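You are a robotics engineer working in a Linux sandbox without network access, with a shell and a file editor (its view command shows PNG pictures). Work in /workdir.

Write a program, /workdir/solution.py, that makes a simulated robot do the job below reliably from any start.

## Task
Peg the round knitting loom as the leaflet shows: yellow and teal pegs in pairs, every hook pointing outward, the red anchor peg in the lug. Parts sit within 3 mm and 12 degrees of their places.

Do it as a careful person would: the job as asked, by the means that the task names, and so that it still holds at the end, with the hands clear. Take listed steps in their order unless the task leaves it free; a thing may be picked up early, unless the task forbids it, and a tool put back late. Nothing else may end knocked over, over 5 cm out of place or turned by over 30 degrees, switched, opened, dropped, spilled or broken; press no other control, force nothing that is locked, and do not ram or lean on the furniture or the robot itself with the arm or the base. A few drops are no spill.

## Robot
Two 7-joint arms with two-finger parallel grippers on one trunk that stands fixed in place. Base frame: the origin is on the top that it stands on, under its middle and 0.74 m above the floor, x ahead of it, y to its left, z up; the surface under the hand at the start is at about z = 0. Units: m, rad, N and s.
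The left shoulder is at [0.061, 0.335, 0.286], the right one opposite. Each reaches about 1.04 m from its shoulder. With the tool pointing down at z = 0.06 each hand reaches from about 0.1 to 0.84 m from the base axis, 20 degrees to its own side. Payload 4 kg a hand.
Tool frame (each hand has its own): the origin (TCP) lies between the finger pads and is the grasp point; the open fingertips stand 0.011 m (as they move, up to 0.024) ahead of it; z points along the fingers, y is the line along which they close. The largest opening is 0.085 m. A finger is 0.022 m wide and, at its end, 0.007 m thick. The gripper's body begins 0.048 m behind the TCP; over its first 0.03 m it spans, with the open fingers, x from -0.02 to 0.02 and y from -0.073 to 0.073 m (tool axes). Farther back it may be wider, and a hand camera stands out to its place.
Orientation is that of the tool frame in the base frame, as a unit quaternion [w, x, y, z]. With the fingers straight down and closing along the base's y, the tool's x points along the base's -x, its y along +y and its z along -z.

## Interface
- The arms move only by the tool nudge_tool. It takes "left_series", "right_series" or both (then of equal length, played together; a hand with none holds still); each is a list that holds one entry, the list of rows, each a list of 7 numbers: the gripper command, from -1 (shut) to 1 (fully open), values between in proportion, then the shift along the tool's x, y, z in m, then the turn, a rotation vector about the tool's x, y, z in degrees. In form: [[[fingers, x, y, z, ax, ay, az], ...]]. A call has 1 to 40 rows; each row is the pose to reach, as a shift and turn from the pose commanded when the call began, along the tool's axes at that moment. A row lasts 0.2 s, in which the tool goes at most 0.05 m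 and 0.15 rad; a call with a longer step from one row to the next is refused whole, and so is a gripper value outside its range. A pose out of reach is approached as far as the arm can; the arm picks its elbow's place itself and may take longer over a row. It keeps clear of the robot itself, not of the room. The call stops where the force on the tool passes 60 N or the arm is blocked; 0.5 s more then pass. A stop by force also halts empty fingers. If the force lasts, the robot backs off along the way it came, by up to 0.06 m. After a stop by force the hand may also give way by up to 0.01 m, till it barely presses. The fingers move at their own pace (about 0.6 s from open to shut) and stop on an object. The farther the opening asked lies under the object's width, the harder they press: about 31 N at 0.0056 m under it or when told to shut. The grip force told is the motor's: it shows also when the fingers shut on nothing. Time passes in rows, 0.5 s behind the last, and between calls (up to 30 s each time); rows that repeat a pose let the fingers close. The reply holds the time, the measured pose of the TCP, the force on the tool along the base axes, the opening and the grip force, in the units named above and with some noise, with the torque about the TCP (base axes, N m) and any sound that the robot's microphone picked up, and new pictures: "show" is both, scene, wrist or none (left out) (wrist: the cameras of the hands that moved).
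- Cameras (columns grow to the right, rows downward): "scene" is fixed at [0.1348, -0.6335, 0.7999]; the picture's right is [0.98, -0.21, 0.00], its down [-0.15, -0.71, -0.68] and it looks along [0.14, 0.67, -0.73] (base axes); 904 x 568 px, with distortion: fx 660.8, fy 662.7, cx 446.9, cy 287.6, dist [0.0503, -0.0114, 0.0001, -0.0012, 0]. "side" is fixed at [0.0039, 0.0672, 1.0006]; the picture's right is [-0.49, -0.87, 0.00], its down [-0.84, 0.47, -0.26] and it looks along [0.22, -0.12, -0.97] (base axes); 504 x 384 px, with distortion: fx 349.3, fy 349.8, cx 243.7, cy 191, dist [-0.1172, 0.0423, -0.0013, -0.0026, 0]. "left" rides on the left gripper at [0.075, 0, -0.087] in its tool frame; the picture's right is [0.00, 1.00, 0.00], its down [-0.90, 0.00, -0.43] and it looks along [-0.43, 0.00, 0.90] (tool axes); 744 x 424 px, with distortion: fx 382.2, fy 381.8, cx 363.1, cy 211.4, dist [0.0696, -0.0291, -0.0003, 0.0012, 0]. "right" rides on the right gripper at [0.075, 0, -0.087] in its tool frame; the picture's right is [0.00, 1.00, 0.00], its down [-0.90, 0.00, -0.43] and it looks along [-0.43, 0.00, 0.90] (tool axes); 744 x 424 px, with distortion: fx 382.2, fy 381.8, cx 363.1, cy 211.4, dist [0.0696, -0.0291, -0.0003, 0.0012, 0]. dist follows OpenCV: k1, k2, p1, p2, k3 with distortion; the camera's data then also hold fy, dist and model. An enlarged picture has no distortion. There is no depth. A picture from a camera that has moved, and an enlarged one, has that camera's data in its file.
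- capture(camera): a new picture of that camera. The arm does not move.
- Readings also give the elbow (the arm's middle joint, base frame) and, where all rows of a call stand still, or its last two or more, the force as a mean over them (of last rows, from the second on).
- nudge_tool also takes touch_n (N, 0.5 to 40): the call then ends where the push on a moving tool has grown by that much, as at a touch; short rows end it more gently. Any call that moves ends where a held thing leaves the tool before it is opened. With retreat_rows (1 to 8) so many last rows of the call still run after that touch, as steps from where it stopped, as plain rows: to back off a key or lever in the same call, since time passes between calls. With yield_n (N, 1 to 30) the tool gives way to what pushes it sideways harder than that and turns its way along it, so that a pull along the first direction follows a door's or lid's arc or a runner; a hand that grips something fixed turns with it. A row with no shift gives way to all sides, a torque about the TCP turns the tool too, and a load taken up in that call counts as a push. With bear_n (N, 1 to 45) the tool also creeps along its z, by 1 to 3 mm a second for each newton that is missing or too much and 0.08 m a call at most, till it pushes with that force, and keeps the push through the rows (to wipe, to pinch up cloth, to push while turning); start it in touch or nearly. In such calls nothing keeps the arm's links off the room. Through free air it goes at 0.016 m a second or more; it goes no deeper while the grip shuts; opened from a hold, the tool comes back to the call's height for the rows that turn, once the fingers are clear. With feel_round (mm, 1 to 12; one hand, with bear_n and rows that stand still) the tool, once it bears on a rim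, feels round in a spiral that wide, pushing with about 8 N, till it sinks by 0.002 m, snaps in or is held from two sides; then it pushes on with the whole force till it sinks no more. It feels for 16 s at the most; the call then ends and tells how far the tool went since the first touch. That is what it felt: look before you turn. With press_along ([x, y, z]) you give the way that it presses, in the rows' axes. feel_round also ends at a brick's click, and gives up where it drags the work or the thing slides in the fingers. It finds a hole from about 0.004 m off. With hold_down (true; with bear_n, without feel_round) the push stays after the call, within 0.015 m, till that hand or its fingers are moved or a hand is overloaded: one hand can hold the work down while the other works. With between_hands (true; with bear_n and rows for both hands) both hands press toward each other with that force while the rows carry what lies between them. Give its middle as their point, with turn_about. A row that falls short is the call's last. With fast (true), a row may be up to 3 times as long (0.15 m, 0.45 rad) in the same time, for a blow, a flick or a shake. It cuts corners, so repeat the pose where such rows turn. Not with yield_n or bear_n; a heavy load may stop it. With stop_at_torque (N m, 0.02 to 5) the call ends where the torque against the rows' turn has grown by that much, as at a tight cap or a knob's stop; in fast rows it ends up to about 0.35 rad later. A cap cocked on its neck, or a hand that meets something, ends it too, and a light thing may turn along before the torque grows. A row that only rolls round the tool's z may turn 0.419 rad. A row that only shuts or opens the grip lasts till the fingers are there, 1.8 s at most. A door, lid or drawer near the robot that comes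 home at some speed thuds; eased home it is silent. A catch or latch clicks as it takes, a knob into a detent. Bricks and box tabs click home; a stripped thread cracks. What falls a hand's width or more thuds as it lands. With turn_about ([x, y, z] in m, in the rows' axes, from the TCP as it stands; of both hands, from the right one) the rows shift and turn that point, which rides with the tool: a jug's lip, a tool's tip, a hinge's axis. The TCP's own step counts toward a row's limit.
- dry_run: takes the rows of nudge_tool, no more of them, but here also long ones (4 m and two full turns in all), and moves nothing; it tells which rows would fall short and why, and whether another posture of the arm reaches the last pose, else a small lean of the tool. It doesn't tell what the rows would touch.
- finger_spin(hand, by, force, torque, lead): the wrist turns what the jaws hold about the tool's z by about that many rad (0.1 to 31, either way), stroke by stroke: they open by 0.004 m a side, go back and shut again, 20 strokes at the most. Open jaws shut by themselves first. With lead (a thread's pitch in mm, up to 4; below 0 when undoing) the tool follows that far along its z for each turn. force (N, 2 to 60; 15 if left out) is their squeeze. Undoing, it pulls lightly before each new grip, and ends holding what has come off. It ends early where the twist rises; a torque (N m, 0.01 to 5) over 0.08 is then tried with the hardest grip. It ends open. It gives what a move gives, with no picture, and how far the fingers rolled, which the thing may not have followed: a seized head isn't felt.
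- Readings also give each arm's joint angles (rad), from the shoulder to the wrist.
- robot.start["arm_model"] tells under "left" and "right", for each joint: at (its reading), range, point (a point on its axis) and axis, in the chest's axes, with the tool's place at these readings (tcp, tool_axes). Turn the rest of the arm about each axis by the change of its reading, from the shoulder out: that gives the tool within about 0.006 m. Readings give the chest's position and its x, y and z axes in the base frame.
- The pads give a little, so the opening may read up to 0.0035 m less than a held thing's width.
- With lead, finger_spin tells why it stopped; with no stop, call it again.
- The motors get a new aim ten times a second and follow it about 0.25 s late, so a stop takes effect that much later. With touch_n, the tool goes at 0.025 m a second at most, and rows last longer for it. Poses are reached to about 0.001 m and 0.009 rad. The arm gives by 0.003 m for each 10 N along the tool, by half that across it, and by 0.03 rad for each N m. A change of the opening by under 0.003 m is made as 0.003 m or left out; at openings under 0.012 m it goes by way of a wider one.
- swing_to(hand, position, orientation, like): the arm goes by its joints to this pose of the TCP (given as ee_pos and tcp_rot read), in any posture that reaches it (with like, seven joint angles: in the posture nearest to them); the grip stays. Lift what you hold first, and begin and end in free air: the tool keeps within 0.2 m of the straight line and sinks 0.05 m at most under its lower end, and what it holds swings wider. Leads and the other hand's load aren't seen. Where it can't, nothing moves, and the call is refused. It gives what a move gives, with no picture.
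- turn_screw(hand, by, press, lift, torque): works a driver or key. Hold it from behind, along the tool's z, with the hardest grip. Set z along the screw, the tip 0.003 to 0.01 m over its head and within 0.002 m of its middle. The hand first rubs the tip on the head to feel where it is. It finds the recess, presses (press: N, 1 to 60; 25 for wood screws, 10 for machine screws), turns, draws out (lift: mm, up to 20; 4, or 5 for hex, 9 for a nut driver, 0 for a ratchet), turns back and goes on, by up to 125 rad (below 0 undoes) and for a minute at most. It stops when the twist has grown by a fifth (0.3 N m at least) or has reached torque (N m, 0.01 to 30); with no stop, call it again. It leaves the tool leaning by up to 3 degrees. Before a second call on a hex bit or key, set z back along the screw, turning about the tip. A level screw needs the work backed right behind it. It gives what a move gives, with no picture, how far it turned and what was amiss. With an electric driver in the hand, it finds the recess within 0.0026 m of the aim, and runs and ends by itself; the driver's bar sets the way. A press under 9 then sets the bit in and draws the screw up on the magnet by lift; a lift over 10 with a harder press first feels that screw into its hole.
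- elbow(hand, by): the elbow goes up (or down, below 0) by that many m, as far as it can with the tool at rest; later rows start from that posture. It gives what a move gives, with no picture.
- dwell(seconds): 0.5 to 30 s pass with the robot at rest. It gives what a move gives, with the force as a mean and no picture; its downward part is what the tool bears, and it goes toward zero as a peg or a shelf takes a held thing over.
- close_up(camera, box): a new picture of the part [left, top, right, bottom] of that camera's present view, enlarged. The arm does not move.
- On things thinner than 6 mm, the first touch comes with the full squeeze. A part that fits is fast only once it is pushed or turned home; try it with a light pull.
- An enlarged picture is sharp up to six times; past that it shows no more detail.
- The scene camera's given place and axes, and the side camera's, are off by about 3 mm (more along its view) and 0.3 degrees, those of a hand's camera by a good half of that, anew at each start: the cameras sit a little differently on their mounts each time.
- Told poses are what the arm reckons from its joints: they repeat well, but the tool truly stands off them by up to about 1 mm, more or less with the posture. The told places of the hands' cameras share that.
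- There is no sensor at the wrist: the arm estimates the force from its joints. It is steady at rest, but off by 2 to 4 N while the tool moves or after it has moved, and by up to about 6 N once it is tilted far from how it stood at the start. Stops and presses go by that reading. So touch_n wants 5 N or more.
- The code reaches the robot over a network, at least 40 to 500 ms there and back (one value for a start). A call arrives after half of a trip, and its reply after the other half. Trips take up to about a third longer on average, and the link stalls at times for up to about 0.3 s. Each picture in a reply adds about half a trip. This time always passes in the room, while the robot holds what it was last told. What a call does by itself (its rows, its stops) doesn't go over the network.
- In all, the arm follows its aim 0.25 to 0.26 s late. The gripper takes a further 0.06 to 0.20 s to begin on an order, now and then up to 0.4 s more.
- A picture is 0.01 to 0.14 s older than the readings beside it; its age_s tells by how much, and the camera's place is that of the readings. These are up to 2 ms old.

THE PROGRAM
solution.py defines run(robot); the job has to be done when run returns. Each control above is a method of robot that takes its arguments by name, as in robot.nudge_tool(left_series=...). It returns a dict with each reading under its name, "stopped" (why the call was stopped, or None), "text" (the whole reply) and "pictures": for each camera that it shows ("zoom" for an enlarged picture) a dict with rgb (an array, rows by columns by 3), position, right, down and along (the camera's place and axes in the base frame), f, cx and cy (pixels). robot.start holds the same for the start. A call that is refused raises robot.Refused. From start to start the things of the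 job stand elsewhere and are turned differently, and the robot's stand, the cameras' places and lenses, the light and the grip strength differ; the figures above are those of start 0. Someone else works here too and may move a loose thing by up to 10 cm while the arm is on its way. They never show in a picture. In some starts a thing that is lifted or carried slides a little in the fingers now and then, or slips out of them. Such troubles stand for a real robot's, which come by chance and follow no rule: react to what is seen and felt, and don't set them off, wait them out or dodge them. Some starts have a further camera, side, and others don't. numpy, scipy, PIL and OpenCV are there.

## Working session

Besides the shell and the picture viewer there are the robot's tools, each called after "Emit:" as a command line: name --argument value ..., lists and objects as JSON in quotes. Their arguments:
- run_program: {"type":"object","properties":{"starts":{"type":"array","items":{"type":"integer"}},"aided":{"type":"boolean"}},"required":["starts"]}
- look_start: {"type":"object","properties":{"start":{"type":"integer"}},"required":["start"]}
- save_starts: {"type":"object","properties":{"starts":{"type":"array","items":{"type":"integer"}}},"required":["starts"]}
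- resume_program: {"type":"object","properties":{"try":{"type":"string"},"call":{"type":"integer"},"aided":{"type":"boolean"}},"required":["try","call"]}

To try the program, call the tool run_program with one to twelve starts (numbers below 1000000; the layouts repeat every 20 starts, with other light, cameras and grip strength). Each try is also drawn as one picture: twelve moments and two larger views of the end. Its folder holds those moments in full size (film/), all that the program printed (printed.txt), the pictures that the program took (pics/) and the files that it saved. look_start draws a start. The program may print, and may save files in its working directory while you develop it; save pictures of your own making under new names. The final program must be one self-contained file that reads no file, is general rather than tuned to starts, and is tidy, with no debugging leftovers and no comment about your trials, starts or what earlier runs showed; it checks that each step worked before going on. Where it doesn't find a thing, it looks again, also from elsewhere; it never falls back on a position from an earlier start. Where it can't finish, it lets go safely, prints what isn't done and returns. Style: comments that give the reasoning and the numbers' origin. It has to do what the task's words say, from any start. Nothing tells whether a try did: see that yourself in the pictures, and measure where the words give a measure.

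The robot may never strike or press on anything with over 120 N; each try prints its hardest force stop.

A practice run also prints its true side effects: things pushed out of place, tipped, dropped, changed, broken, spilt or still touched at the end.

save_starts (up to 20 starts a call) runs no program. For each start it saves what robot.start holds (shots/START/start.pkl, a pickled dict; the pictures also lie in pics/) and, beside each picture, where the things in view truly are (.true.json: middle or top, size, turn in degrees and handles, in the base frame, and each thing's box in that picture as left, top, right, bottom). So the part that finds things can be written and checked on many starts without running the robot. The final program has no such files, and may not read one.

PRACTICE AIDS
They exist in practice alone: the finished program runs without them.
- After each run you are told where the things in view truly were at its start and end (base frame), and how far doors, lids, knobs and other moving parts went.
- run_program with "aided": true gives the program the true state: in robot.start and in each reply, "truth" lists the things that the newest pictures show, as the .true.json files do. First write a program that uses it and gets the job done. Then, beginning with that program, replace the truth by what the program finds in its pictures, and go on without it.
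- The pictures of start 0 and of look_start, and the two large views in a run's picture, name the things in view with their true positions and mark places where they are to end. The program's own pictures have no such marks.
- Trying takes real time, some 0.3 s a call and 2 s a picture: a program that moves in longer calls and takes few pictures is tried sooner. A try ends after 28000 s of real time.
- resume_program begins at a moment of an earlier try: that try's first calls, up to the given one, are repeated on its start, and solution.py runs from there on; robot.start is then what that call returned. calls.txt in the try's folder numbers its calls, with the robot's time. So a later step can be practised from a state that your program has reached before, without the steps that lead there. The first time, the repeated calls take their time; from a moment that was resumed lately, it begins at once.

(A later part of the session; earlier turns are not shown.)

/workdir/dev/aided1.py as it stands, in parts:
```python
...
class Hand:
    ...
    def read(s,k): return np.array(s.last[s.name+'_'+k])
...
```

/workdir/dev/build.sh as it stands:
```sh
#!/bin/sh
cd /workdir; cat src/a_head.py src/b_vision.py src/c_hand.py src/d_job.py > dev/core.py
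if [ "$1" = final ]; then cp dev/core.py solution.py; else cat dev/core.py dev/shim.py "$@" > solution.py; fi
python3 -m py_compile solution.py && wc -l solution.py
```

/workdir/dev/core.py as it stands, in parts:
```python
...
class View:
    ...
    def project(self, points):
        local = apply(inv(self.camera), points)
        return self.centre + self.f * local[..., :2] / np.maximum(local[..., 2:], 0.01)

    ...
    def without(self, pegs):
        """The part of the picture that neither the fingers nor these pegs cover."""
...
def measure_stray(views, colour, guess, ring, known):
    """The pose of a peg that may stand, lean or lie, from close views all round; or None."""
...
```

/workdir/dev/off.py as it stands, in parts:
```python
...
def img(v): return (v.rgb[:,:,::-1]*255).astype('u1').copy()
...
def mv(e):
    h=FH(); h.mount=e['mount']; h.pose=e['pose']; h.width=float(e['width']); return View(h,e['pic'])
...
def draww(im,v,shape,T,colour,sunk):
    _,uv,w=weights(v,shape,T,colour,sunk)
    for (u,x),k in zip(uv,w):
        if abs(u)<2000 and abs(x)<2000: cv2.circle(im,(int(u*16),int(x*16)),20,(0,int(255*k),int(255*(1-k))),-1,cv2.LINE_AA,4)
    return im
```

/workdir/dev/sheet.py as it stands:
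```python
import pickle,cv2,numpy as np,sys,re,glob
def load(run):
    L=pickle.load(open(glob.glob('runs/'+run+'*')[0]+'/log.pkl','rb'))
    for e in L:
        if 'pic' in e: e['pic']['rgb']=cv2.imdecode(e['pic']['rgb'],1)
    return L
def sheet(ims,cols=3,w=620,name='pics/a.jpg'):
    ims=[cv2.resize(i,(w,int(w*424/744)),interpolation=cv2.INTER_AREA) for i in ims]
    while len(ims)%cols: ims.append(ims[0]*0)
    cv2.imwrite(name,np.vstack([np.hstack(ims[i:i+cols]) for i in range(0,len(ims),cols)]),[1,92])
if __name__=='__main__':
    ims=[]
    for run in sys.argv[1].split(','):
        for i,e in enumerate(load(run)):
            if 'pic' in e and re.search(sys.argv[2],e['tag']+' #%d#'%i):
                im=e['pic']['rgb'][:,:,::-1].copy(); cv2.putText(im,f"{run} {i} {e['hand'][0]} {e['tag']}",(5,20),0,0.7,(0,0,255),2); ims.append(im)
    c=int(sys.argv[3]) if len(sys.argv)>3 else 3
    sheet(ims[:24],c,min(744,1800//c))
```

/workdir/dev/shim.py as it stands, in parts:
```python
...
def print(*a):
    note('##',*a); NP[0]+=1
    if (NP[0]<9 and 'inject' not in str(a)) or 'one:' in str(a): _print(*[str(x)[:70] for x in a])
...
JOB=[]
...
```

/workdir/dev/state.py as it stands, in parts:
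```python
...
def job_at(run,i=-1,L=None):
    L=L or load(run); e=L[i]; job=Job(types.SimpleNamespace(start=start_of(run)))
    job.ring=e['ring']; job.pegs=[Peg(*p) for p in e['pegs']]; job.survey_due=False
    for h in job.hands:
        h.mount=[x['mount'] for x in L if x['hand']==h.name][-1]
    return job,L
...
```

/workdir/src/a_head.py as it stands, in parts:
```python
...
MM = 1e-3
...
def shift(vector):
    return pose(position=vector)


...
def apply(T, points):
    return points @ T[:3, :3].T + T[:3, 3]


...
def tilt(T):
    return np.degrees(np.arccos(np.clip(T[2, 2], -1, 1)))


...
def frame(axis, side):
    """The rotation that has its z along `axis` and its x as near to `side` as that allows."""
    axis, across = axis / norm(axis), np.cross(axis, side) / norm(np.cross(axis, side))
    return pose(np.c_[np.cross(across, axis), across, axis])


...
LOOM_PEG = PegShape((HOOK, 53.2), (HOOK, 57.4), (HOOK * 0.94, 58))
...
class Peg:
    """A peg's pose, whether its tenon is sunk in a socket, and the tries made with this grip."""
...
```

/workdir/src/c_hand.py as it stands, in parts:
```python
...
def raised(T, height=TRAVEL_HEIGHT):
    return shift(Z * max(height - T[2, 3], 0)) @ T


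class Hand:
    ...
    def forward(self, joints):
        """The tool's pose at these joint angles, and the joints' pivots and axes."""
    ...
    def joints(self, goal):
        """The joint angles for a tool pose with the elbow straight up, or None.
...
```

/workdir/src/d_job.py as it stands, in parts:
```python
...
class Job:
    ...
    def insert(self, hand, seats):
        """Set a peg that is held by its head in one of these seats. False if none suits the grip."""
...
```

Emit:
run_program --starts '[15,16,17,18,19,1]' --aided true

```text
start 15: the program ran to its end; ended at 649 s after 343 calls; force stops 0; side effects: none; picture: runs/018_start15/film.png
truly, at the start (base frame, m): loom peg middle [0.24, -0.3, 0.042], turned -90.0 degrees; loom peg middle [0.24, 0.095, 0.042], turned -90.0 degrees; loom peg middle [0.31, 0.095, 0.042], turned -90.0 degrees; loom peg middle [0.31, -0.255, 0.042], turned -90.0 degrees; loom peg middle [0.31, 0.185, 0.042], turned -90.0 degrees; loom peg middle [0.31, -0.3, 0.042], turned -90.0 degrees; loom peg middle [0.24, 0.14, 0.042], turned -90.0 degrees; loom peg middle [0.24, -0.255, 0.042], turned -90.0 degrees; loom peg middle [0.31, -0.345, 0.042], turned -90.0 degrees; loom peg middle [0.24, 0.185, 0.042], turned -90.0 degrees; loom peg middle [0.24, -0.345, 0.042], turned -90.0 degrees; loom peg middle [0.31, 0.14, 0.042], turned -90.0 degrees; anchor peg middle [0.421, -0.237, 0.03], turned -152.0 degrees; knitting loom leaflet middle [0.635, -0.08, 0.133], turned -90.0 degrees; loom project board middle [0.357, -0.08, 0.014], turned -90.0 degrees; loom ring middle [0.298, -0.08, 0.02], turned -90.0 degrees
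truly, at the end (base frame, m): loom peg middle [0.248, -0.097, 0.046], turned -74.0 degrees; loom peg middle [0.376, -0.097, 0.046], turned 75.0 degrees; loom peg middle [0.359, -0.033, 0.046], turned 136.0 degrees; loom peg middle [0.329, -0.144, 0.046], turned 13.0 degrees; loom peg middle [0.295, -0.016, 0.046], turned -165.0 degrees; loom peg middle [0.265, -0.127, 0.046], turned -46.0 degrees; loom peg middle [0.376, -0.063, 0.046], turned 106.0 degrees; loom peg middle [0.295, -0.144, 0.046], turned -17.0 degrees; loom peg middle [0.359, -0.127, 0.046], turned 45.0 degrees; loom peg middle [0.329, -0.016, 0.046], turned 165.0 degrees; loom peg middle [0.248, -0.063, 0.046], turned -104.0 degrees; loom peg middle [0.265, -0.033, 0.046], turned -135.0 degrees; anchor peg middle [0.235, -0.081, 0.038], turned -85.0 degrees; red jumper middle [0.183, -0.749, 0.028], its own corners (two of the hem, then the upper outer ends) [[0.192, -0.656, 0.005], [0.236, -0.861, 0.002], [0.173, -0.77, 0.001], [0.161, -0.757, 0.001]], the middle of its top edge [0.255, -0.773, 0.002], 15% lying open
drag 2.5s None [240.3 -86.9  28.1]
drag 2.6s None [240.3 -86.9  28.1]
Not done: 1 red not set.

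start 16: the program ran to its end; ended at 1426 s after 688 calls; force stops 0; side effects: none; picture: runs/018_start16/film.png
truly, at the start (base frame, m): loom peg middle [0.24, -0.3, 0.042], turned -90.0 degrees; loom peg middle [0.24, 0.095, 0.042], turned -90.0 degrees; loom peg middle [0.31, 0.095, 0.042], turned -90.0 degrees; loom peg middle [0.31, -0.255, 0.042], turned -90.0 degrees; loom peg middle [0.31, 0.185, 0.042], turned -90.0 degrees; loom peg middle [0.31, -0.3, 0.042], turned -90.0 degrees; loom peg middle [0.24, 0.14, 0.042], turned -90.0 degrees; loom peg middle [0.24, -0.255, 0.042], turned -90.0 degrees; loom peg middle [0.31, -0.345, 0.042], turned -90.0 degrees; loom peg middle [0.24, 0.185, 0.042], turned -90.0 degrees; loom peg middle [0.24, -0.345, 0.042], turned -90.0 degrees; loom peg middle [0.31, 0.14, 0.042], turned -90.0 degrees; anchor peg middle [0.35, -0.281, 0.03], turned -14.0 degrees; knitting loom leaflet middle [0.635, -0.08, 0.133], turned -90.0 degrees; loom project board middle [0.357, -0.08, 0.014], turned -90.0 degrees; loom ring middle [0.298, -0.08, 0.02], turned -90.0 degrees
truly, at the end (base frame, m): loom peg middle [0.248, -0.097, 0.046], turned -75.0 degrees; loom peg middle [0.295, -0.016, 0.046], turned -163.0 degrees; loom peg middle [0.311, -0.081, 0.038], turned -135.0 degrees; loom peg middle [0.31, -0.255, 0.042], turned -90.0 degrees; loom peg middle [0.33, -0.016, 0.046], turned 165.0 degrees; loom peg middle [0.265, -0.127, 0.046], turned -46.0 degrees; loom peg middle [0.24, 0.14, 0.042], turned -90.0 degrees; loom peg middle [0.24, -0.255, 0.042], turned -90.0 degrees; loom peg middle [0.359, -0.127, 0.046], turned 45.0 degrees; loom peg middle [0.376, -0.097, 0.046], turned 74.0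 degrees; loom peg middle [0.24, -0.345, 0.042], turned -90.0 degrees; loom peg middle [0.31, 0.14, 0.042], turned -90.0 degrees; anchor peg middle [0.35, -0.281, 0.03], turned -14.0 degrees; red jumper middle [0.183, -0.749, 0.028], its own corners (two of the hem, then the upper outer ends) [[0.192, -0.656, 0.005], [0.236, -0.861, 0.002], [0.173, -0.77, 0.001], [0.161, -0.757, 0.001]], the middle of its top edge [0.255, -0.773, 0.002], 15% lying open
drag 1.5s ('right', array([ 31.8, -31.8,   0. ]), 135, 0) [306.1 -75.3  38.1]
drag 1.4s ('right', array([ 22.6, -22.6,   0. ]), 135, 0) [306.8 -76.2  38.2]
drag 1.6s ('right', array([ -4.6, -11.1,   0. ]), 67, 0) [307.7 -77.   38.4]
drag 1.5s ('right', array([ -8.4, -20.3,   0. ]), 67, 0) [307.8 -77.1  38.4]
drag 1.5s ('right', array([  8.4, -20.3,   0. ]), 113, 0) [307.8 -77.4  37.9]
drag 1.5s ('right', array([ -8.4, -20.3,   0. ]), 67, 0) [308.  -77.   38.6]
Not done: 6 teal, 1 red not set.

start 17: the program ran to its end; ended at 954 s after 492 calls; force stops 0; side effects: none; picture: runs/018_start17/film.png
truly, at the start (base frame, m): loom peg middle [0.19, -0.3, 0.042], turned -90.0 degrees; loom peg middle [0.19, 0.095, 0.042], turned -90.0 degrees; loom peg middle [0.26, 0.095, 0.042], turned -90.0 degrees; loom peg middle [0.26, -0.255, 0.042], turned -90.0 degrees; loom peg middle [0.26, 0.185, 0.042], turned -90.0 degrees; loom peg middle [0.26, -0.3, 0.042], turned -90.0 degrees; loom peg middle [0.19, 0.14, 0.042], turned -90.0 degrees; loom peg middle [0.19, -0.255, 0.042], turned -90.0 degrees; loom peg middle [0.26, -0.345, 0.042], turned -90.0 degrees; loom peg middle [0.19, 0.185, 0.042], turned -90.0 degrees; loom peg middle [0.19, -0.345, 0.042], turned -90.0 degrees; loom peg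 middle [0.26, 0.14, 0.042], turned -90.0 degrees; anchor peg middle [0.424, -0.271, 0.03], turned 146.0 degrees; knitting loom leaflet middle [0.583, -0.095, 0.133], turned -90.0 degrees; loom project board middle [0.307, -0.08, 0.014], turned -90.0 degrees; loom ring middle [0.248, -0.08, 0.02], turned -90.0 degrees
truly, at the end (base frame, m): loom peg middle [0.198, -0.097, 0.046], turned -75.0 degrees; loom peg middle [0.245, -0.016, 0.046], turned -164.0 degrees; loom peg middle [0.215, -0.033, 0.046], turned -134.0 degrees; loom peg middle [0.326, -0.063, 0.046], turned 106.0 degrees; loom peg middle [0.279, -0.016, 0.046], turned 165.0 degrees; loom peg middle [0.215, -0.127, 0.046], turned -45.0 degrees; loom peg middle [0.245, -0.144, 0.046], turned -14.0 degrees; loom peg middle [0.198, -0.063, 0.046], turned -105.0 degrees; loom peg middle [0.309, -0.127, 0.046], turned 44.0 degrees; loom peg middle [0.326, -0.097, 0.046], turned 75.0 degrees; loom peg middle [0.279, -0.144, 0.046], turned 13.0 degrees; loom peg middle [0.309, -0.033, 0.046], turned 136.0 degrees; anchor peg middle [0.17, -0.08, 0.038], turned 91.0 degrees; red jumper middle [0.133, -0.749, 0.028], its own corners (two of the hem, then the upper outer ends) [[0.142, -0.656, 0.005], [0.186, -0.861, 0.002], [0.123, -0.77, 0.001], [0.111, -0.757, 0.001]], the middle of its top edge [0.205, -0.774, 0.002], 15% lying open
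no swing left [371.   18.2 244.4] [-0.4 -0.8 -0.5] [ 268.5 -199.4  160.6] travel/go
LEANT left
Setback: stopped in row 7 (left hand): the arm was blocked (upper arm on someth
Done: all 13 pegs are seen in their sockets.

start 18: the program ran to its end; ended at 1312 s after 690 calls; force stops 0; side effects: none; picture: runs/018_start18/film.png
truly, at the start (base frame, m): loom peg middle [0.24, -0.25, 0.042], turned -90.0 degrees; loom peg middle [0.24, 0.145, 0.042], turned -90.0 degrees; loom peg middle [0.31, 0.145, 0.042], turned -90.0 degrees; loom peg middle [0.31, -0.205, 0.042], turned -90.0 degrees; loom peg middle [0.31, 0.235, 0.042], turned -90.0 degrees; loom peg middle [0.31, -0.25, 0.042], turned -90.0 degrees; loom peg middle [0.24, 0.19, 0.042], turned -90.0 degrees; loom peg middle [0.24, -0.205, 0.042], turned -90.0 degrees; loom peg middle [0.31, -0.295, 0.042], turned -90.0 degrees; loom peg middle [0.24, 0.235, 0.042], turned -90.0 degrees; loom peg middle [0.24, -0.295, 0.042], turned -90.0 degrees; loom peg middle [0.31, 0.19, 0.042], turned -90.0 degrees; anchor peg middle [0.425, 0.128, 0.03], turned -136.0 degrees; loom ring middle [0.298, -0.03, 0.02], turned -90.0 degrees; loom project board middle [0.357, -0.03, 0.014], turned -90.0 degrees; knitting loom leaflet middle [0.635, -0.03, 0.133], turned -90.0 degrees
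truly, at the end (base frame, m): loom peg middle [0.248, -0.047, 0.046], turned -75.0 degrees; loom peg middle [0.376, -0.047, 0.046], turned 75.0 degrees; loom peg middle [0.359, 0.017, 0.046], turned 135.0 degrees; loom peg middle [0.33, -0.094, 0.046], turned 15.0 degrees; loom peg middle [0.33, 0.034, 0.046], turned 165.0 degrees; loom peg middle [0.265, -0.077, 0.046], turned -45.0 degrees; loom peg middle [0.376, -0.013, 0.046], turned 105.0 degrees; loom peg middle [0.265, 0.017, 0.046], turned -135.0 degrees; loom peg middle [0.359, -0.076, 0.046], turned 45.0 degrees; loom peg middle [0.295, 0.034, 0.046], turned -163.0 degrees; loom peg middle [0.295, -0.094, 0.046], turned -16.0 degrees; loom peg middle [0.248, -0.013, 0.046], turned -105.0 degrees; anchor peg middle [0.22, -0.03, 0.038], turned -90.0 degrees; red jumper middle [0.183, -0.699, 0.028], its own corners (two of the hem, then the upper outer ends) [[0.192, -0.606, 0.005], [0.236, -0.811, 0.002], [0.173, -0.72, 0.001], [0.161, -0.707, 0.001]], the middle of its top edge [0.255, -0.723, 0.002], 15% lying open
no swing right [368.9 -15.1 248. ] [-0.4  0.8 -0.5] [ 323.5 -151.1  160.8] travel/go
drag 1.1s ('left', array([  4.6, -11.1,   0. ]), -67, 0) [302.1  -7.   15.3]
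Setback: the left arm fell short of a pose
drag 1.2s ('left', array([ -4.6, -11.1,   0. ]), -68, 0) [304.4 -12.2  15.5]
Setback: the left arm fell short of a pose
Done: all 13 pegs are seen in their sockets.

start 19: the program ran to its end; ended at 950 s after 485 calls; force stops 0; side effects: none; picture: runs/018_start19/film.png
truly, at the start (base frame, m): loom peg middle [0.24, -0.25, 0.042], turned -90.0 degrees; loom peg middle [0.24, 0.145, 0.042], turned -90.0 degrees; loom peg middle [0.31, 0.145, 0.042], turned -90.0 degrees; loom peg middle [0.31, -0.205, 0.042], turned -90.0 degrees; loom peg middle [0.31, 0.235, 0.042], turned -90.0 degrees; loom peg middle [0.31, -0.25, 0.042], turned -90.0 degrees; loom peg middle [0.24, 0.19, 0.042], turned -90.0 degrees; loom peg middle [0.24, -0.205, 0.042], turned -90.0 degrees; loom peg middle [0.31, -0.295, 0.042], turned -90.0 degrees; loom peg middle [0.24, 0.235, 0.042], turned -90.0 degrees; loom peg middle [0.24, -0.295, 0.042], turned -90.0 degrees; loom peg middle [0.31, 0.19, 0.042], turned -90.0 degrees; anchor peg middle [0.428, -0.034, 0.03], turned -5.0 degrees; knitting loom leaflet middle [0.635, -0.03, 0.133], turned -90.0 degrees; loom project board middle [0.357, -0.03, 0.014], turned -90.0 degrees; loom ring middle [0.298, -0.03, 0.02], turned -90.0 degrees
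truly, at the end (base frame, m): loom peg middle [0.248, -0.047, 0.046], turned -75.0 degrees; loom peg middle [0.295, 0.034, 0.046], turned -165.0 degrees; loom peg middle [0.329, -0.094, 0.046], turned 15.0 degrees; loom peg middle [0.248, -0.013, 0.046], turned -105.0 degrees; loom peg middle [0.329, 0.034, 0.046], turned 165.0 degrees; loom peg middle [0.359, -0.077, 0.046], turned 45.0 degrees; loom peg middle [0.376, -0.013, 0.046], turned 105.0 degrees; loom peg middle [0.295, -0.094, 0.046], turned -18.0 degrees; loom peg middle [0.265, -0.077, 0.046], turned -45.0 degrees; loom peg middle [0.376, -0.047, 0.046], turned 75.0 degrees; loom peg middle [0.359, 0.017, 0.046], turned 135.0 degrees; loom peg middle [0.265, 0.017, 0.046], turned -135.0 degrees; anchor peg middle [0.302, 0.007, 0.016], turned 119.0 degrees; red jumper middle [0.183, -0.699, 0.028], its own corners (two of the hem, then the upper outer ends) [[0.192, -0.606, 0.005], [0.236, -0.811, 0.002], [0.173, -0.72, 0.001], [0.161, -0.707, 0.001]], the middle of its top edge [0.255, -0.723, 0.002], 15% lying open
drag 1.3s ('left', array([-12.2,  29.6,   0. ]), -68, 0) [315.5 -46.7  15.6]
laid down
no swing left [372.   21.7 239. ] [-0.4 -0.7 -0.5] [432.8 121.  160.1] travel/go
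Not done: 1 red not set.

start 1: the program ran to its end; ended at 899 s after 466 calls; force stops 0; side effects: none; picture: runs/018_start1/film.png
truly, at the start (base frame, m): loom peg middle [0.24, -0.35, 0.042], turned -90.0 degrees; loom peg middle [0.24, 0.045, 0.042], turned -90.0 degrees; loom peg middle [0.31, 0.045, 0.042], turned -90.0 degrees; loom peg middle [0.31, -0.305, 0.042], turned -90.0 degrees; loom peg middle [0.31, 0.135, 0.042], turned -90.0 degrees; loom peg middle [0.31, -0.35, 0.042], turned -90.0 degrees; loom peg middle [0.24, 0.09, 0.042], turned -90.0 degrees; loom peg middle [0.24, -0.305, 0.042], turned -90.0 degrees; loom peg middle [0.31, -0.395, 0.042], turned -90.0 degrees; loom peg middle [0.24, 0.135, 0.042], turned -90.0 degrees; loom peg middle [0.24, -0.395, 0.042], turned -90.0 degrees; loom peg middle [0.31, 0.09, 0.042], turned -90.0 degrees; anchor peg middle [0.41, -0.321, 0.03], turned 7.0 degrees; knitting loom leaflet middle [0.635, -0.13, 0.133], turned -90.0 degrees; loom project board middle [0.357, -0.13, 0.014], turned -90.0 degrees; loom ring middle [0.298, -0.13, 0.02], turned -90.0 degrees
truly, at the end (base frame, m): loom peg middle [0.359, -0.177, 0.046], turned 45.0 degrees; loom peg middle [0.295, -0.066, 0.046], turned -164.0 degrees; loom peg middle [0.295, -0.194, 0.046], turned -15.0 degrees; loom peg middle [0.33, -0.194, 0.046], turned 15.0 degrees; loom peg middle [0.329, -0.066, 0.046], turned 165.0 degrees; loom peg middle [0.265, -0.176, 0.046], turned -44.0 degrees; loom peg middle [0.359, -0.083, 0.046], turned 135.0 degrees; loom peg middle [0.265, -0.083, 0.046], turned -135.0 degrees; loom peg middle [0.248, -0.147, 0.046], turned -75.0 degrees; loom peg middle [0.376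, -0.147, 0.046], turned 75.0 degrees; loom peg middle [0.248, -0.113, 0.046], turned -105.0 degrees; loom peg middle [0.376, -0.113, 0.046], turned 105.0 degrees; anchor peg middle [0.278, -0.153, 0.03], turned -67.0 degrees; red jumper middle [0.183, -0.799, 0.028], its own corners (two of the hem, then the upper outer ends) [[0.192, -0.706, 0.005], [0.236, -0.911, 0.002], [0.173, -0.82, 0.001], [0.161, -0.807, 0.001]], the middle of its top edge [0.255, -0.823, 0.002], 15% lying open
drag 1.2s ('right', array([32.,  0.,  0.]), 0, 0) [ 292.5 -122.8   15.2]
drag 1.3s ('right', array([22.,  0.,  0.]), 0, 0) [ 298.9 -126.5   14.5]
laid down
no swing right [371.2 -20.2 238.4] [-0.4  0.7 -0.5] [432.4  19.3 160.5] travel/go
Not done: 1 red not set.
```

```bash
cd /workdir && for r in 15 19 1; do echo "=== $r"; grep -v -E "handover plan.*None|remeasure (yellow|teal)" runs/018_start$r/notes.txt | tail -14 | sed 's/array//g' | cut -c1-170; done; echo; grep -B3 -A3 "fell short" runs/018_start18/notes.txt | cut -c1-170; grep -h "elbow" runs/018_*/notes.txt | cut -c1-150
```

```text
=== 15
  seated [ 0.3 -0.4 -0.3  0.2 -0.5  1.1] truth-est [-0.2  0.6  0.2] tilt 0/0 yaw 0
plan 0.1s ('right', 'red', ([ 420.9, -237.7,   30.1]), 'grip', ([ 0.,  0., 42.]), 0, 180, 'seat', [180, 180]) t=566
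  #84 remeasure red 0.94 [-0.1  0.8 -0.6 -0.2  0.4  1. ] truth-est [-0.7  0.5  0.5] tilt 0/0 yaw 0
## Setback: injected drop
  #86 remeasure red 0.57 [-0.4  0.1  0.  -0.1  0.4  0.3] truth-est [-5.3  5.9  9.9] tilt 80/44 yaw -2
  stray [238. -84.  21.] (([240.3, -86.9,  28.1]), 44, False) 1.7s
plan 1.3s None t=612
plan 0.8s None t=612
## drag 2.5s None [240.3 -86.9  28.1]
plan 1.3s None t=638
plan 0.8s None t=638
## drag 2.6s None [240.3 -86.9  28.1]
## Not done: 1 red not set.
cpu 54 elbow y 0.383 joint3 0.62
=== 19
  ring [ 0.4  0.1  0.5 -0.  -0.  -0. ]
  #105 held 0.91 [-0.3  0.1 -0.   0.1  0.4  0.8] w 12.7 truth-est [-0.3  0.1 -0.2] tilt 1/0 yaw -3
  push True lag [-0.2 -0.2  0.5]
  ring [-0.   0.1  0.7 -0.  -0.  -0. ]
  seated [ 0.1 -0.  -0.6 -0.1  0.9 -2.5] truth-est [0.2 0.4 0.7] tilt 0/0 yaw 0
plan 0.0s ('left', 'red', ([428. , -34.1,  29.7]), 'grip', ([ 0.,  0., 42.]), 0, 180, 'seat', [180, 180]) t=787
  #107 remeasure red 0.93 [ 0.3 -0.3 -0.6  0.2  0.4 -0.4] truth-est [-0.4 -0.4  0.9] tilt 0/0 yaw 0
## Setback: injected drop
  #109 remeasure red 0.46 [-0.   0.1 -0.5 -0.3 -0.1 -0.7] truth-est [  4.6   6.5 -11.7] tilt 81/154 yaw 3
  stray [302.   6.  21.] None 2.5s
  #113 remeasure red 0.28 [-0.1 -0.1  0.5  0.2  0.1 -2.4] truth-est [14.   7.5 -1. ] tilt 81/35 yaw 12
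  stray [300.   6.  21.] None 2.3s
## Not done: 1 red not set.
cpu 69 elbow y 0.488 joint3 1.03
=== 1
  push True lag [-0.5  0.8 -0.3]
  ring [ 0.1  0.3  0.9 -0.  -0.   0.5]
  seated [-0.2 -0.6 -0.4  0.1  0.7 -0.6] truth-est [-0.5 -0.4  0.4] tilt 0/0 yaw 0
plan 0.0s ('right', 'red', ([ 410.2, -320.9,   30. ]), 'grip', ([ 0.,  0., 42.]), 0, 180, 'seat', [180, 180]) t=831
  #111 remeasure red 0.94 [ 0.4  0.1 -0.6 -0.2  0.6 -1.5] truth-est [-0.5  0.5  0.5] tilt 0/0 yaw 0
## Setback: injected drop
  #113 remeasure red 0.93 [ 0.  -0.  -0.  -0.  -0.   0.6] truth-est [-0.2  0.5 -0.1] tilt 0/0 yaw 0
  stray [ 280. -156.   21.] (([ 278.2, -153.5,   30.1]), 0, False) 2.4s
plan 1.3s None t=868
plan 0.3s None t=868
plan 1.3s None t=891
plan 0.3s None t=891
## Not done: 1 red not set.
cpu 69 elbow y 0.501 joint3 1.11

plan 0.3s None t=509
plan 4.8s None t=509
## drag 1.1s ('left', array([  4.6, -11.1,   0. ]), -67, 0) [302.1  -7.   15.3]
## Setback: the left arm fell short of a pose
  #82 remeasure teal 0.93 [ 0.  -0.   0.  -0.  -0.   0.1] truth-est [0.8 0.8 0.5] tilt 88/87 yaw 77
  stray [314. -10.  21.] (array([304.4, -12.2,  15.5]), 88, False) 1.7s
plan 0.3s None t=552
plan 4.8s None t=552
## drag 1.2s ('left', array([ -4.6, -11.1,   0. ]), -68, 0) [304.4 -12.2  15.5]
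## Setback: the left arm fell short of a pose
  #86 remeasure teal 0.89 [ 0.  -0.  -0.  -0.   0.  -0.1] truth-est [ 0.3  0.1 -0.4] tilt 89/87 yaw -84
  stray [310. -18.  21.] (array([301.5, -18.1,  15.6]), 88, False) 2.1s
plan 0.3s None t=594
--
  #114 held 0.88 [ 0.6 -0.3 -0.7 -0.1  0.2  0.3] w 18.8 truth-est [0.6 0.2 2.4] tilt 30/30 yaw 2
## Setback: injected drop
## no swing right [  8.5 -24.1 168.7] [ 0.2 -0.  -1. ] [ 74.4  22.6 169. ] travel/go
## Setback: the right arm fell short of a pose
## no swing right [ 29.   10.4 168.7] [ 0.1 -0.1 -1. ] [ 72.2  25.  168.8] travel/go
## Setback: the right arm fell short of a pose
  #122 remeasure red 0.56 [-0.7 -0.2  0.4 -0.5  0.7 -0.6] truth-est [ -7.6  -1.  -11.4] tilt 81/124 yaw -30
  stray [ 72. -44.  21.] (array([ 69.6, -43. ,  18.4]), 125, False) 1.4s
plan 0.9s None t=866
  handover plan 1.3s (array([ 0.3, -0.4, -0.9]), array([ 0.,  0., 52.]), 0, 180)
plan 1.7s ('left', 'red', array([ 69.6, -43. ,  18.4]), 'grip', array([12.5, 14.9, 10. ]), 90, 18, 'seat', []) t=866
## Setback: the left arm fell short of a pose
## drag 0.4s ('left', array([12.,  0.,  0.]), 0, 0) [ 69.6 -43.   18.4]
  elbow right [  61.9 -338.1  706.9] [ 0.8  0.  -0.8  1.9  0.2  1.2 -1.6] call2/swing
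  #126 remeasure red 0.48 [ 0.1  0.4  0.2  0.6 -0.1 -0.4] truth-est [ -8.1  -1.1 -13.6] tilt 81/129 yaw -78
  stray [ 66. -44.  21.] None 1.4s
## no swing left [  8.3 -67.3 168.7] [ 0.2  0.  -1. ] [360.3 381.8 280.3] travel/go
  elbow left [134.  138.9 653.9] [ 1.2  0.5 -0.7  1.8  0.5  1.1  0.6] call2/move
## Setback: the left arm fell short of a pose
  #131 remeasure red 0.41 [ 0.1 -0.1 -0.3  0.1 -0.2 -3.1] truth-est [ -9.7   0.4 -14.7] tilt 81/135 yaw -75
  stray [ 66. -44.  21.] None 1.4s
  #135 remeasure red 0.89 [-0. -0. -0. -0.  0.  0.] truth-est [ 0.4 -0.2  0.2] tilt 81/81 yaw 32
--
plan 1.0s None t=973
  handover plan 0.7s (array([-0.4,  0.8, -0.5]), array([ 0.,  0., 52.]), 0, 0)
plan 1.5s ('right', 'red', array([ 61.6, -43.8,   6.8]), 'grip', array([-20.9,  -2.1,  16. ]), 90, -7, 'seat', []) t=973
## Setback: the right arm fell short of a pose
## drag 0.5s ('left', array([12.,  0.,  0.]), 0, 0) [ 61.6 -43.8   6.8]
## Setback: the left arm fell short of a pose
  #139 remeasure red 0.41 [ 0.1 -0.1  0.1 -0.2  0.1  0.6] truth-est [-8.5  5.3 -8.8] tilt 83/143 yaw 58
  stray [ 74. -44.  21.] None 2.3s
  #143 remeasure red 0.85 [-0.  -0.   0.  -0.1  0.1  0.1] truth-est [-0.3  0.5  0.2] tilt 83/83 yaw 75
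--
plan 1.0s None t=1056
  handover plan 1.3s (array([ 0.3, -0.4, -0.9]), array([ 0.,  0., 52.]), 0, 0)
plan 1.8s ('left', 'red', array([ 70.3, -43.5,   7.8]), 'grip', array([-11.6, -17.5,  10. ]), 90, -142, 'seat', []) t=1056
## Setback: the left arm fell short of a pose
## drag 0.5s ('left', array([12.,  0.,  0.]), 0, 0) [ 70.3 -43.5   7.8]
## Setback: the left arm fell short of a pose
  #147 remeasure red 0.36 [ 0.2 -0.   0.4 -0.3 -0.6 -0.7] truth-est [-6.   7.6 -3.9] tilt 82/149 yaw -87
  stray [ 82. -46.  21.] None 2.3s
  #151 remeasure red 0.81 [ 0.   0.3 -0.1  0.5 -0.1 -0.5] truth-est [ 0.  -0.1 -0.5] tilt 82/82 yaw 0
--
  #160 remeasure red 0.87 [-0.   0.  -0.   0.   0.  -0.2] truth-est [ 0.4 -0.4  0. ] tilt 82/82 yaw 0
  stray [ 90. -56.  21.] (array([ 76.6, -43.6,   7. ]), 82, False) 1.6s
## drag 0.5s ('left', array([12.,  0.,  0.]), 0, 0) [ 76.6 -43.6   7. ]
## Setback: the left arm fell short of a pose
  #164 remeasure red 0.33 [-0.5 -0.4  1.3  0.9  0.2  1.3] truth-est [-7.9  5.7 -6.9] tilt 83/145 yaw -17
  stray [ 88. -46.  21.] None 2.4s
  #168 remeasure red 0.88 [ 0.   0.   0.  -0.  -0.  -0.3] truth-est [ 0.5 -0.3  0.3] tilt 83/83 yaw -76
  elbow right [ 352.  -467.9  556. ] [-0.4  0.9 -1.   1.8 -0.3  1.   1.7] call2/move
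  elbow right [ 356.1 -486.9  540. ] [-0.5  0.9 -1.1  1.8 -0.3  0.9  1.8] call2/move
  elbow right [ 356.1 -486.9  540. ] [-0.5  0.9 -1.1  1.8 -0.3  0.9  1.8] call2/move
  elbow right [ 342.9 -500.8  545.8] [-0.5  0.9 -1.1  1.7 -0.3  1.   1.8] call2/move
cpu 69 elbow y 0.501 joint3 1.11
cpu 54 elbow y 0.383 joint3 0.62
cpu 169 elbow y 0.382 joint3 0.57
  elbow left [365.  374.1 572.9] [-0.1  0.8 -0.9  1.7 -0.2  1.1  1. ] call2/move
  elbow left [360.  478.8 540.1] [-0.4  0.9 -1.1  1.8 -0.2  0.9  1.6] call2/move
  elbow right [ 186.1 -384.9  682.8] [-0.4  0.3 -1.   2.1 -0.5  0.6  1.3] call2/move
  elbow right [ 197.1 -406.   676. ] [-0.5  0.4 -1.   2.1 -0.5  0.6  1.5] call2/move
  elbow right [ 198.1 -406.   676.1] [-0.5  0.4 -1.   2.1 -0.5  0.6  1.5] call2/move
  elbow right [ 160.9 -409.   686.9] [-0.6  0.3 -1.1  2.1 -0.5  0.7  1.5] call2/move
  elbow left [191.  144.9 641. ] [ 1.   0.6 -0.7  1.8  0.6  1.1  0.8] call2/move
  elbow left [197.1 156.  643. ] [ 0.9  0.6 -0.8  1.8  0.7  1.   1. ] call2/move
  elbow left [196.9 155.1 643.1] [ 0.9  0.6 -0.8  1.8  0.7  1.   1. ] call2/move
cpu 65 elbow y 0.479 joint3 1.15
  elbow right [ 330.  -431.9  592. ] [-0.3  0.8 -0.8  1.8 -0.6  1.1  2.1] call2/move
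  elbow right [ 330.  -430.9  592. ] [-0.3  0.8 -0.8  1.8 -0.6  1.1  2.1] call2/move
  elbow right [ 330.  -430.9  592. ] [-0.3  0.8 -0.8  1.8 -0.6  1.1  2.1] call2/move
  elbow right [ 317.9 -441.1  598.9] [-0.4  0.7 -0.8  1.7 -0.6  1.2  2.1] call2/move
  elbow left [336.9 407.  593.1] [-0.2  0.8 -0.9  1.8 -0.3  1.   1.4] call2/move
  elbow left [354.8 484.  544. ] [-0.5  0.9 -1.1  1.8 -0.3  1.   1.9] call2/move
  elbow right [  61.9 -338.1  706.9] [ 0.8  0.  -0.8  1.9  0.2  1.2 -1.6] call2/swing
  elbow left [134.  138.9 653.9] [ 1.2  0.5 -0.7  1.8  0.5  1.1  0.6] call2/move
cpu 122 elbow y 0.484 joint3 1.08
  elbow left [341.  461.1 571.1] [-0.4  0.8 -1.   1.8 -0.4  1.   1.8] call2/move
  elbow left [350. 474. 554.] [-0.4  0.9 -1.   1.8 -0.4  1.   1.9] call2/move
  elbow left [350.1 475.3 554. ] [-0.4  0.9 -1.   1.8 -0.4  1.   1.9] call2/move
  elbow left [337.  487.7 561. ] [-0.5  0.9 -1.   1.7 -0.4  1.1  1.9] call2/move
cpu 69 elbow y 0.488 joint3 1.03
```

```bash
cd /workdir && for r in runs/009* runs/01[0128]_*; do n=$(grep -n -E "left the tool|can't be made out|shifted|not where" $r/notes.txt | cut -c1-100 | head -4); [ -n "$n" ] && { echo "$r"; awk '/seated/{k++} /left the tool|be made out|shifted|not where/{print "   after " k " seated: " substr($0,1,100)}' $r/notes.txt | head -4; }; done
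cat > /tmp/a.py <<'EOF'
exec(open('dev/state.py').read().split("if __name__")[0])
for run in ('018_start17','018_start18','018_start19','018_start1'):
    job,L=job_at(run+'/' if run.endswith('t1') else run)
    for i,e in enumerate(L[:-1]):
        if e['tag']=='pick/fetch' and L[i+1]['tag']=='see_held/hand_over':
            h=job.hands[e['hand']=='right']; a=h.joints(raised(e['pose'])); b=h.joints(L[i+1]['other'][0])
            if b is None: print('none'); continue
            P=np.array([h.forward(j)[0][:3,3] for j in np.linspace(a,b,21)]); line=np.linspace(P[0],P[-1],21)
            print(run,i,h.name,(P[0]*1e3).round(),a.round(1),b.round(1),'zmin %.3f dev %.3f'%(P[:,2].min(),norm(P-line,axis=1).max()))
EOF
sed -i "s#glob.glob('runs/'+run+'\*')\[0\]#sorted(glob.glob('runs/'+run.rstrip('/')+'*'))[0]#" dev/sheet.py; python3 /tmp/a.py
```

```text
runs/010_start3
   after 11 seated: ## Setback: stopped in row 16 (left hand): the held thing left the tool; the commanded pose is now t
runs/011_start10
   after 6 seated: ## Setback: stopped in row 18 (right hand): the held thing left the tool; the commanded pose is now 
runs/011_start4
   after 1 seated: ## Setback: stopped in row 20 (left hand): the held thing left the tool; the commanded pose is now t
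runs/011_start7
   after 4 seated: ## Setback: stopped in row 20 (right hand): the held thing left the tool; the commanded pose is now 
   after 4 seated: ## Setback: the yellow peg can't be made out in the other hand
   after 4 seated: ## Setback: the yellow peg can't be made out in the other hand
   after 4 seated: ## Setback: the yellow peg can't be made out in the other hand
runs/012_start12
   after 4 seated: ## Setback: stopped in row 18 (left hand): the held thing left the tool; the commanded pose is now t
runs/012_start13
   after  seated: ## Setback: stopped in row 7 (right hand): the held thing left the tool; the commanded pose is now t
runs/018_start18
   after 9 seated: ## Setback: the teal peg has shifted in the fingers
   after 12 seated: ## Setback: a red peg is not where it was seen
018_start17 22 left [ 268. -199.  160.] [ 1.2  0.7  0.   1.3  0.   1.2 -1.6] [ 0.5  0.2  0.   2.  -0.7  0.8  1.5] zmin 0.160 dev 0.012
018_start17 69 left [303.  67. 159.] [0.8 0.3 0.  2.  0.  0.8 2.4] [ 0.2  0.6  0.   1.8 -1.   1.4 -0.7] zmin 0.152 dev 0.065
018_start17 76 right [255. -76. 160.] [ 0.9  0.3  0.   2.1 -0.   0.8 -0.2] [ 0.2  0.6  0.   1.8 -1.   1.4 -0.7] zmin 0.156 dev 0.063
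018_start17 103 left [ 234. -198.  160.] [ 1.3  0.7  0.   1.3  0.2  1.2 -1.8] [ 0.7  0.1  0.   2.1 -0.4  0.5  0.6] zmin 0.160 dev 0.019
018_start17 114 right [266. -85. 160.] [ 1.3  0.3  0.   2.2  0.6  0.9 -2.2] [ 0.4  0.2  0.   2.1 -1.   0.8  1.9] zmin 0.145 dev 0.106
018_start18 52 right [ 322. -151.  160.] [ 0.6  0.2  0.   2.2  0.   0.7 -0.4] [ 0.2  0.6  0.   1.8 -1.   1.4  2.4] zmin 0.155 dev 0.061
018_start18 64 left [349. 122. 158.] [ 0.6  0.3  0.   2.  -0.   0.8  0.5] [ 0.2  0.6  0.   1.8 -1.   1.4  2.5] zmin 0.152 dev 0.059
018_start18 89 left [287. -22. 160.] [ 1.   0.4  0.   1.8  0.   0.9 -1.3] [ 0.2  0.6  0.   1.8 -1.   1.4  2.5] zmin 0.150 dev 0.065
018_start18 112 left [175. -39. 160.] [ 1.2  0.5  0.   1.8 -0.   1.  -0.3] [ 0.2  0.6  0.   1.8 -1.   1.4 -0.7] zmin 0.158 dev 0.049
018_start18 171 left [ 75. -30. 160.] [ 1.6  0.3  0.   2.1  0.1  0.7 -0.6] [ 0.7  0.1  0.   2.1 -0.4  0.5  0.7] zmin 0.160 dev 0.033
018_start19 62 left [367. 134. 159.] [ 0.5  0.3  0.   2.  -0.   0.8 -1.3] [ 0.2  0.6  0.   1.8 -1.   1.4 -0.7] zmin 0.154 dev 0.056
018_start19 78 left [432. 121. 160.] [ 0.5  0.4  0.   1.8  0.   0.9 -0.5] [ 0.2  0.6  0.   1.8 -1.   1.4  2.5] zmin 0.151 dev 0.061
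018_start19 90 right [ 287. -207.  160.] [0.5 0.2 0.  2.2 0.  0.9 0. ] [ 0.3  0.4  0.   1.8 -0.7  1.2 -1. ] zmin 0.160 dev 0.023
018_start1 65 right [432.  19. 160.] [ 0.8  0.6  0.   1.5  0.   1.  -0.8] [ 0.2  0.6  0.   1.8 -1.   1.4  2.5] zmin 0.149 dev 0.063
018_start1 92 right [ 296. -118.  160.] [ 0.3  0.3  0.   2.2 -0.6  0.9 -0.3] [ 0.1  0.7  0.   1.8 -1.   1.5 -0.6] zmin 0.160 dev 0.019
018_start1 99 left [344.  99. 159.] [0.7 0.3 0.  2.  0.  0.8 1.8] [ 0.2  0.6  0.   1.8 -1.   1.4 -0.7] zmin 0.151 dev 0.066
```

```bash
cd /workdir && grep -h "no swing" runs/018_*/notes.txt | cut -c1-120; grep -i -v -E "s (swing_to|nudge_tool|close_up)$" runs/018_start17/calls.txt | head; python3 - <<'EOF'
import sys; sys.path.insert(0,'dev')
from sheet import load
L=load('018_start17'); print(L[22]['clock'],L[23]['clock'])
t0,t1=L[22]['clock'],L[23]['clock']
print([l.strip() for l in open('runs/018_start17/calls.txt') if t0-1<float(l.split()[1])<t1+1])
print(L[23]['other'][0].tolist())
EOF
```

```text
## no swing right [371.2 -20.2 238.4] [-0.4  0.7 -0.5] [432.4  19.3 160.5] travel/go
## no swing left [371.   18.2 244.4] [-0.4 -0.8 -0.5] [ 268.5 -199.4  160.6] travel/go
## no swing right [360.5 -19.2 246.6] [ 0.   0.6 -0.8] [272.6 -86.8 160.1] travel/go
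## no swing right [368.9 -15.1 248. ] [-0.4  0.8 -0.5] [ 323.5 -151.1  160.8] travel/go
## no swing left [372.   19.6 238.8] [-0.4 -0.7 -0.5] [286.3 -22.1 160.8] travel/go
## no swing right [  8.5 -24.1 168.7] [ 0.2 -0.  -1. ] [ 74.4  22.6 169. ] travel/go
## no swing right [ 29.   10.4 168.7] [ 0.1 -0.1 -1. ] [ 72.2  25.  168.8] travel/go
## no swing left [  8.3 -67.3 168.7] [ 0.2  0.  -1. ] [360.3 381.8 280.3] travel/go
## no swing left [372.   21.7 239. ] [-0.4 -0.7 -0.5] [432.8 121.  160.1] travel/go
155.0 181.7
['61 155.0 s nudge_tool', '62 155.2 s close_up', '63 157.7 s nudge_tool', '64 159.2 s nudge_tool', '65 160.7 s nudge_tool', '66 162.8 s nudge_tool', '67 167.8 s nudge_tool', '68 170.6 s nudge_tool', '69 175.4 s swing_to', '70 177.0 s nudge_tool', '71 180.4 s swing_to', '72 181.7 s nudge_tool', '73 181.9 s close_up']
[[0.00372712559192874, -0.9999899969790877, 0.0024727467695244143, 0.3602], [-0.8637888642369997, -0.004465348535257638, -0.5038341579156904, 0.0163], [0.5038401597282378, -0.0002580779395377486, -0.8637968666537296, 0.2544], [0.0, 0.0, 0.0, 1.0]]
```

```bash
cd /workdir && cat > /tmp/exp.py <<'EOF'
def run(robot):
    job=Job(robot); JOB[:]=[job]; L,R=job.hands
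    np.set_printoptions(precision=2)
    over=shift([.371,.0182,.2444])@frame(np.array([-.433,-.75,-.5]),np.array([-.25,-.433,.866]))
    first=np.array(L.reply['left_joint angles']); last=L.joints(over); _print(first,last)
    def sw(T,like):
        q=np.roll(Rotation.from_matrix(T[:3,:3]).as_quat(),1).tolist()
        try:
            r=robot.swing_to(hand='left',position=T[:3,3].tolist(),orientation=q,like=like.tolist()); _print('ok',r['left_joint angles'],r['left_elbow'],r['clock']); return True
        except robot.Refused as e: _print(e)
    sw(over,last)
    for k in (1/2,1):
        j=first+(last-first)*k; T=L.forward(j)[0] if k<1 else over; sw(T,j)
    for k in (0,1):
        j=first+(last-first)*k; T=L.forward(j)[0] if k<1 else over; sw(T,j)
EOF
python3 dev/state.py 018_start17 22; sh dev/build.sh dev/hook_resume.py /tmp/exp.py
```

```text
1601 solution.py
```

Emit:
resume_program --try "018_start17" --call 66

```text
start 17: the program ran to its end; ended at 178 s after 5 calls; force stops 0; side effects: lm peg is still touched; picture: runs/019_start17/film.png
truly, at the start (base frame, m): loom peg middle [0.19, -0.3, 0.042], turned -90.0 degrees; loom peg middle [0.19, 0.095, 0.042], turned -90.0 degrees; loom peg middle [0.26, 0.095, 0.042], turned -90.0 degrees; loom peg middle [0.26, -0.255, 0.042], turned -90.0 degrees; loom peg middle [0.26, 0.185, 0.042], turned -90.0 degrees; loom peg middle [0.26, -0.3, 0.042], turned -90.0 degrees; loom peg middle [0.19, 0.14, 0.042], turned -90.0 degrees; loom peg middle [0.19, -0.255, 0.042], turned -90.0 degrees; loom peg middle [0.26, -0.345, 0.042], turned -90.0 degrees; loom peg middle [0.19, 0.185, 0.042], turned -90.0 degrees; loom peg middle [0.19, -0.345, 0.042], turned -90.0 degrees;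 loom peg middle [0.26, 0.14, 0.042], turned -90.0 degrees; anchor peg middle [0.424, -0.271, 0.03], turned 146.0 degrees; knitting loom leaflet middle [0.583, -0.095, 0.133], turned -90.0 degrees; loom project board middle [0.307, -0.08, 0.014], turned -90.0 degrees; loom ring middle [0.248, -0.08, 0.02], turned -90.0 degrees
truly, at the end (base frame, m): loom peg middle [0.19, -0.3, 0.042], turned -90.0 degrees; loom peg middle [0.19, 0.095, 0.042], turned -90.0 degrees; loom peg middle [0.26, 0.095, 0.042], turned -90.0 degrees; loom peg middle [0.26, -0.255, 0.042], turned -90.0 degrees; loom peg middle [0.26, 0.185, 0.042], turned -90.0 degrees; loom peg middle [0.359, 0.001, 0.24], turned -125.0 degrees; loom peg middle [0.19, 0.14, 0.042], turned -90.0 degrees; loom peg middle [0.19, -0.255, 0.042], turned -90.0 degrees; loom peg middle [0.26, -0.345, 0.042], turned -90.0 degrees; loom peg middle [0.19, 0.185, 0.042], turned -90.0 degrees; loom peg middle [0.19, -0.345, 0.042], turned -90.0 degrees; loom peg middle [0.26, 0.14, 0.042], turned -90.0 degrees; anchor peg middle [0.424, -0.271, 0.03], turned 146.0 degrees; loom project board middle [0.307, -0.08, 0.014], turned -90.0 degrees; loom ring middle [0.248, -0.08, 0.02], turned -90.0 degrees; knitting loom leaflet middle [0.583, -0.095, 0.133], turned -90.0 degrees
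[ 1.22  0.73  0.02  1.25  0.01  1.15 -1.58] [ 0.17  0.61  0.    1.79 -0.97  1.4   2.44]
it found no way there; nothing moved
ok [0.675, 0.672, -0.021, 1.524, -0.466, 1.271, 0.417] [0.268, 0.1698, 0.6149] 169.8
ok [0.134, 0.611, -0.059, 1.792, -0.949, 1.375, 2.429] [0.2999, 0.3027, 0.631] 176.4
it found no way there; nothing moved
ok [0.134, 0.611, -0.059, 1.794, -0.951, 1.375, 2.429] [0.299, 0.303, 0.631] 177.5
```

```bash
cd /workdir && cat > dev/t14.py <<'EOF'
exec(open('dev/off.py').read())
import os,re
def cases(runs):
    out=[]
    for run in runs:
        L=load(run); i=0
        while i<len(L):
            if L[i]['tag'].startswith('examine'):
                j=i
                while j<len(L) and L[j]['tag'].startswith('examine') and np.allclose(L[j]['point'],L[i]['point']) and L[j]['hand']==L[i]['hand']: j+=1
                g=L[i]['point']; known=[Peg(*p) for p in L[i]['pegs']]
                T=[t for e in L[i:j] for t in e['truth'] or [] if 'peg' in t['name'] and all(norm(k.middle-t['centre'])>.008 for k in known)]
                if T and j-i>1:
                    t=min(T,key=lambda t:norm(t['centre']-g))
                    if norm(t['centre']-g)<.06: out.append((run,i,L[i:j],t))
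                i=j
            else: i+=1
    return out
if not os.path.exists('/tmp/cases.pkl') or 'new' in sys.argv:
    runs=[r[5:] for r in sorted(glob.glob('runs/0*_*')) if int(r[5:8])>=10 and os.path.exists(r+'/log.pkl')]
    pickle.dump(cases(runs),open('/tmp/cases.pkl','wb'))
C=pickle.load(open('/tmp/cases.pkl','rb'))
def colour_of(views,t):
    if 'anchor' in t['name']: return 'red'
    return max(('yellow','teal'),key=lambda c:sum(cv2.blur(v.colours[c],(9,9))[tuple(np.clip(v.project(np.array(t['centre'])).astype(int),0,[743,423])[::-1])] for v in views))
def judge(p,t):
    if p is None: return 'NONE',True
    s=p.surface; cen=apply(p.pose,np.array([2.05*MM*(p.shape is LOOM_PEG),0,p.shape.length/2])); d=norm(cen-t['centre'])*1e3; dt=tilt(p.pose)-t['tilt']
    return 'd %.1f tilt %d/%d'%(d,tilt(p.pose),t['tilt']),d>3 or abs(dt)>6
if __name__=='__main__':
    ims=[];n=0;bad=0;t0=time.time()
    for run,i,E,t in C:
        if 'red' in sys.argv and 'anchor' not in t['name']: continue
        if 'lying' in sys.argv and t['tilt']<10: continue
        views=[mv(e) for e in E]; c=colour_of(views,t); known=[Peg(*p) for p in E[0]['pegs']]
        p=measure_stray(views,c,E[0]['point'],E[0]['ring'],known); s,b=judge(p,t); n+=1; bad+=b
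        if b:
            print(run,i,c,np.array(t['centre'])*1e3,s,len(views))
            for v in (views+views)[:3]:
                im=img(v); 
                if p: draww(im,v,p.shape,p.pose,c,p.sunk)
                u=v.project(np.array(t['centre'])).astype(int); m=np.dstack([(v.colours[c]*v.without(known)*255).astype('u1')]*3)
                crop=lambda im: cv2.getRectSubPix(im,(210,240),(float(u[0]),float(u[1])))
                ims.append(np.hstack([crop(im),crop(m)]))
    print(n,'cases',bad,'bad %.1fs each'%((time.time()-t0)/n))
    if ims: sheet(ims[:21],3,420)
EOF
python3 dev/t14.py new lying
```

```text
012_start12 93 yellow [333. -11.  15.] d 2.8 tilt 103/89 3
012_start13 116 teal [250.  58.  17.] d 36.0 tilt 87/88 3
018_start15 86 red [235. -81.  38.] d 12.7 tilt 44/80 3
018_start17 107 red [297. -97.  27.] d 2.7 tilt 36/43 3
018_start18 116 red [ 62. -44.   7.] d 13.4 tilt 123/81 2
018_start18 119 red [ 62. -44.   7.] d 13.5 tilt 124/81 2
018_start18 122 red [ 62. -44.   7.] d 13.7 tilt 124/81 3
018_start18 126 red [ 62. -44.   7.] NONE 3
018_start18 131 red [ 62. -44.   7.] NONE 3
018_start18 139 red [ 70. -43.   8.] NONE 3
018_start18 147 red [ 77. -44.   7.] NONE 3
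018_start18 156 red [ 77. -44.   7.] NONE 3
018_start18 164 red [ 84. -45.   8.] NONE 3
018_start19 109 red [302.   7.  16.] NONE 3
018_start19 113 red [302.   7.  16.] NONE 3
118 cases 15 bad 1.8s each
```

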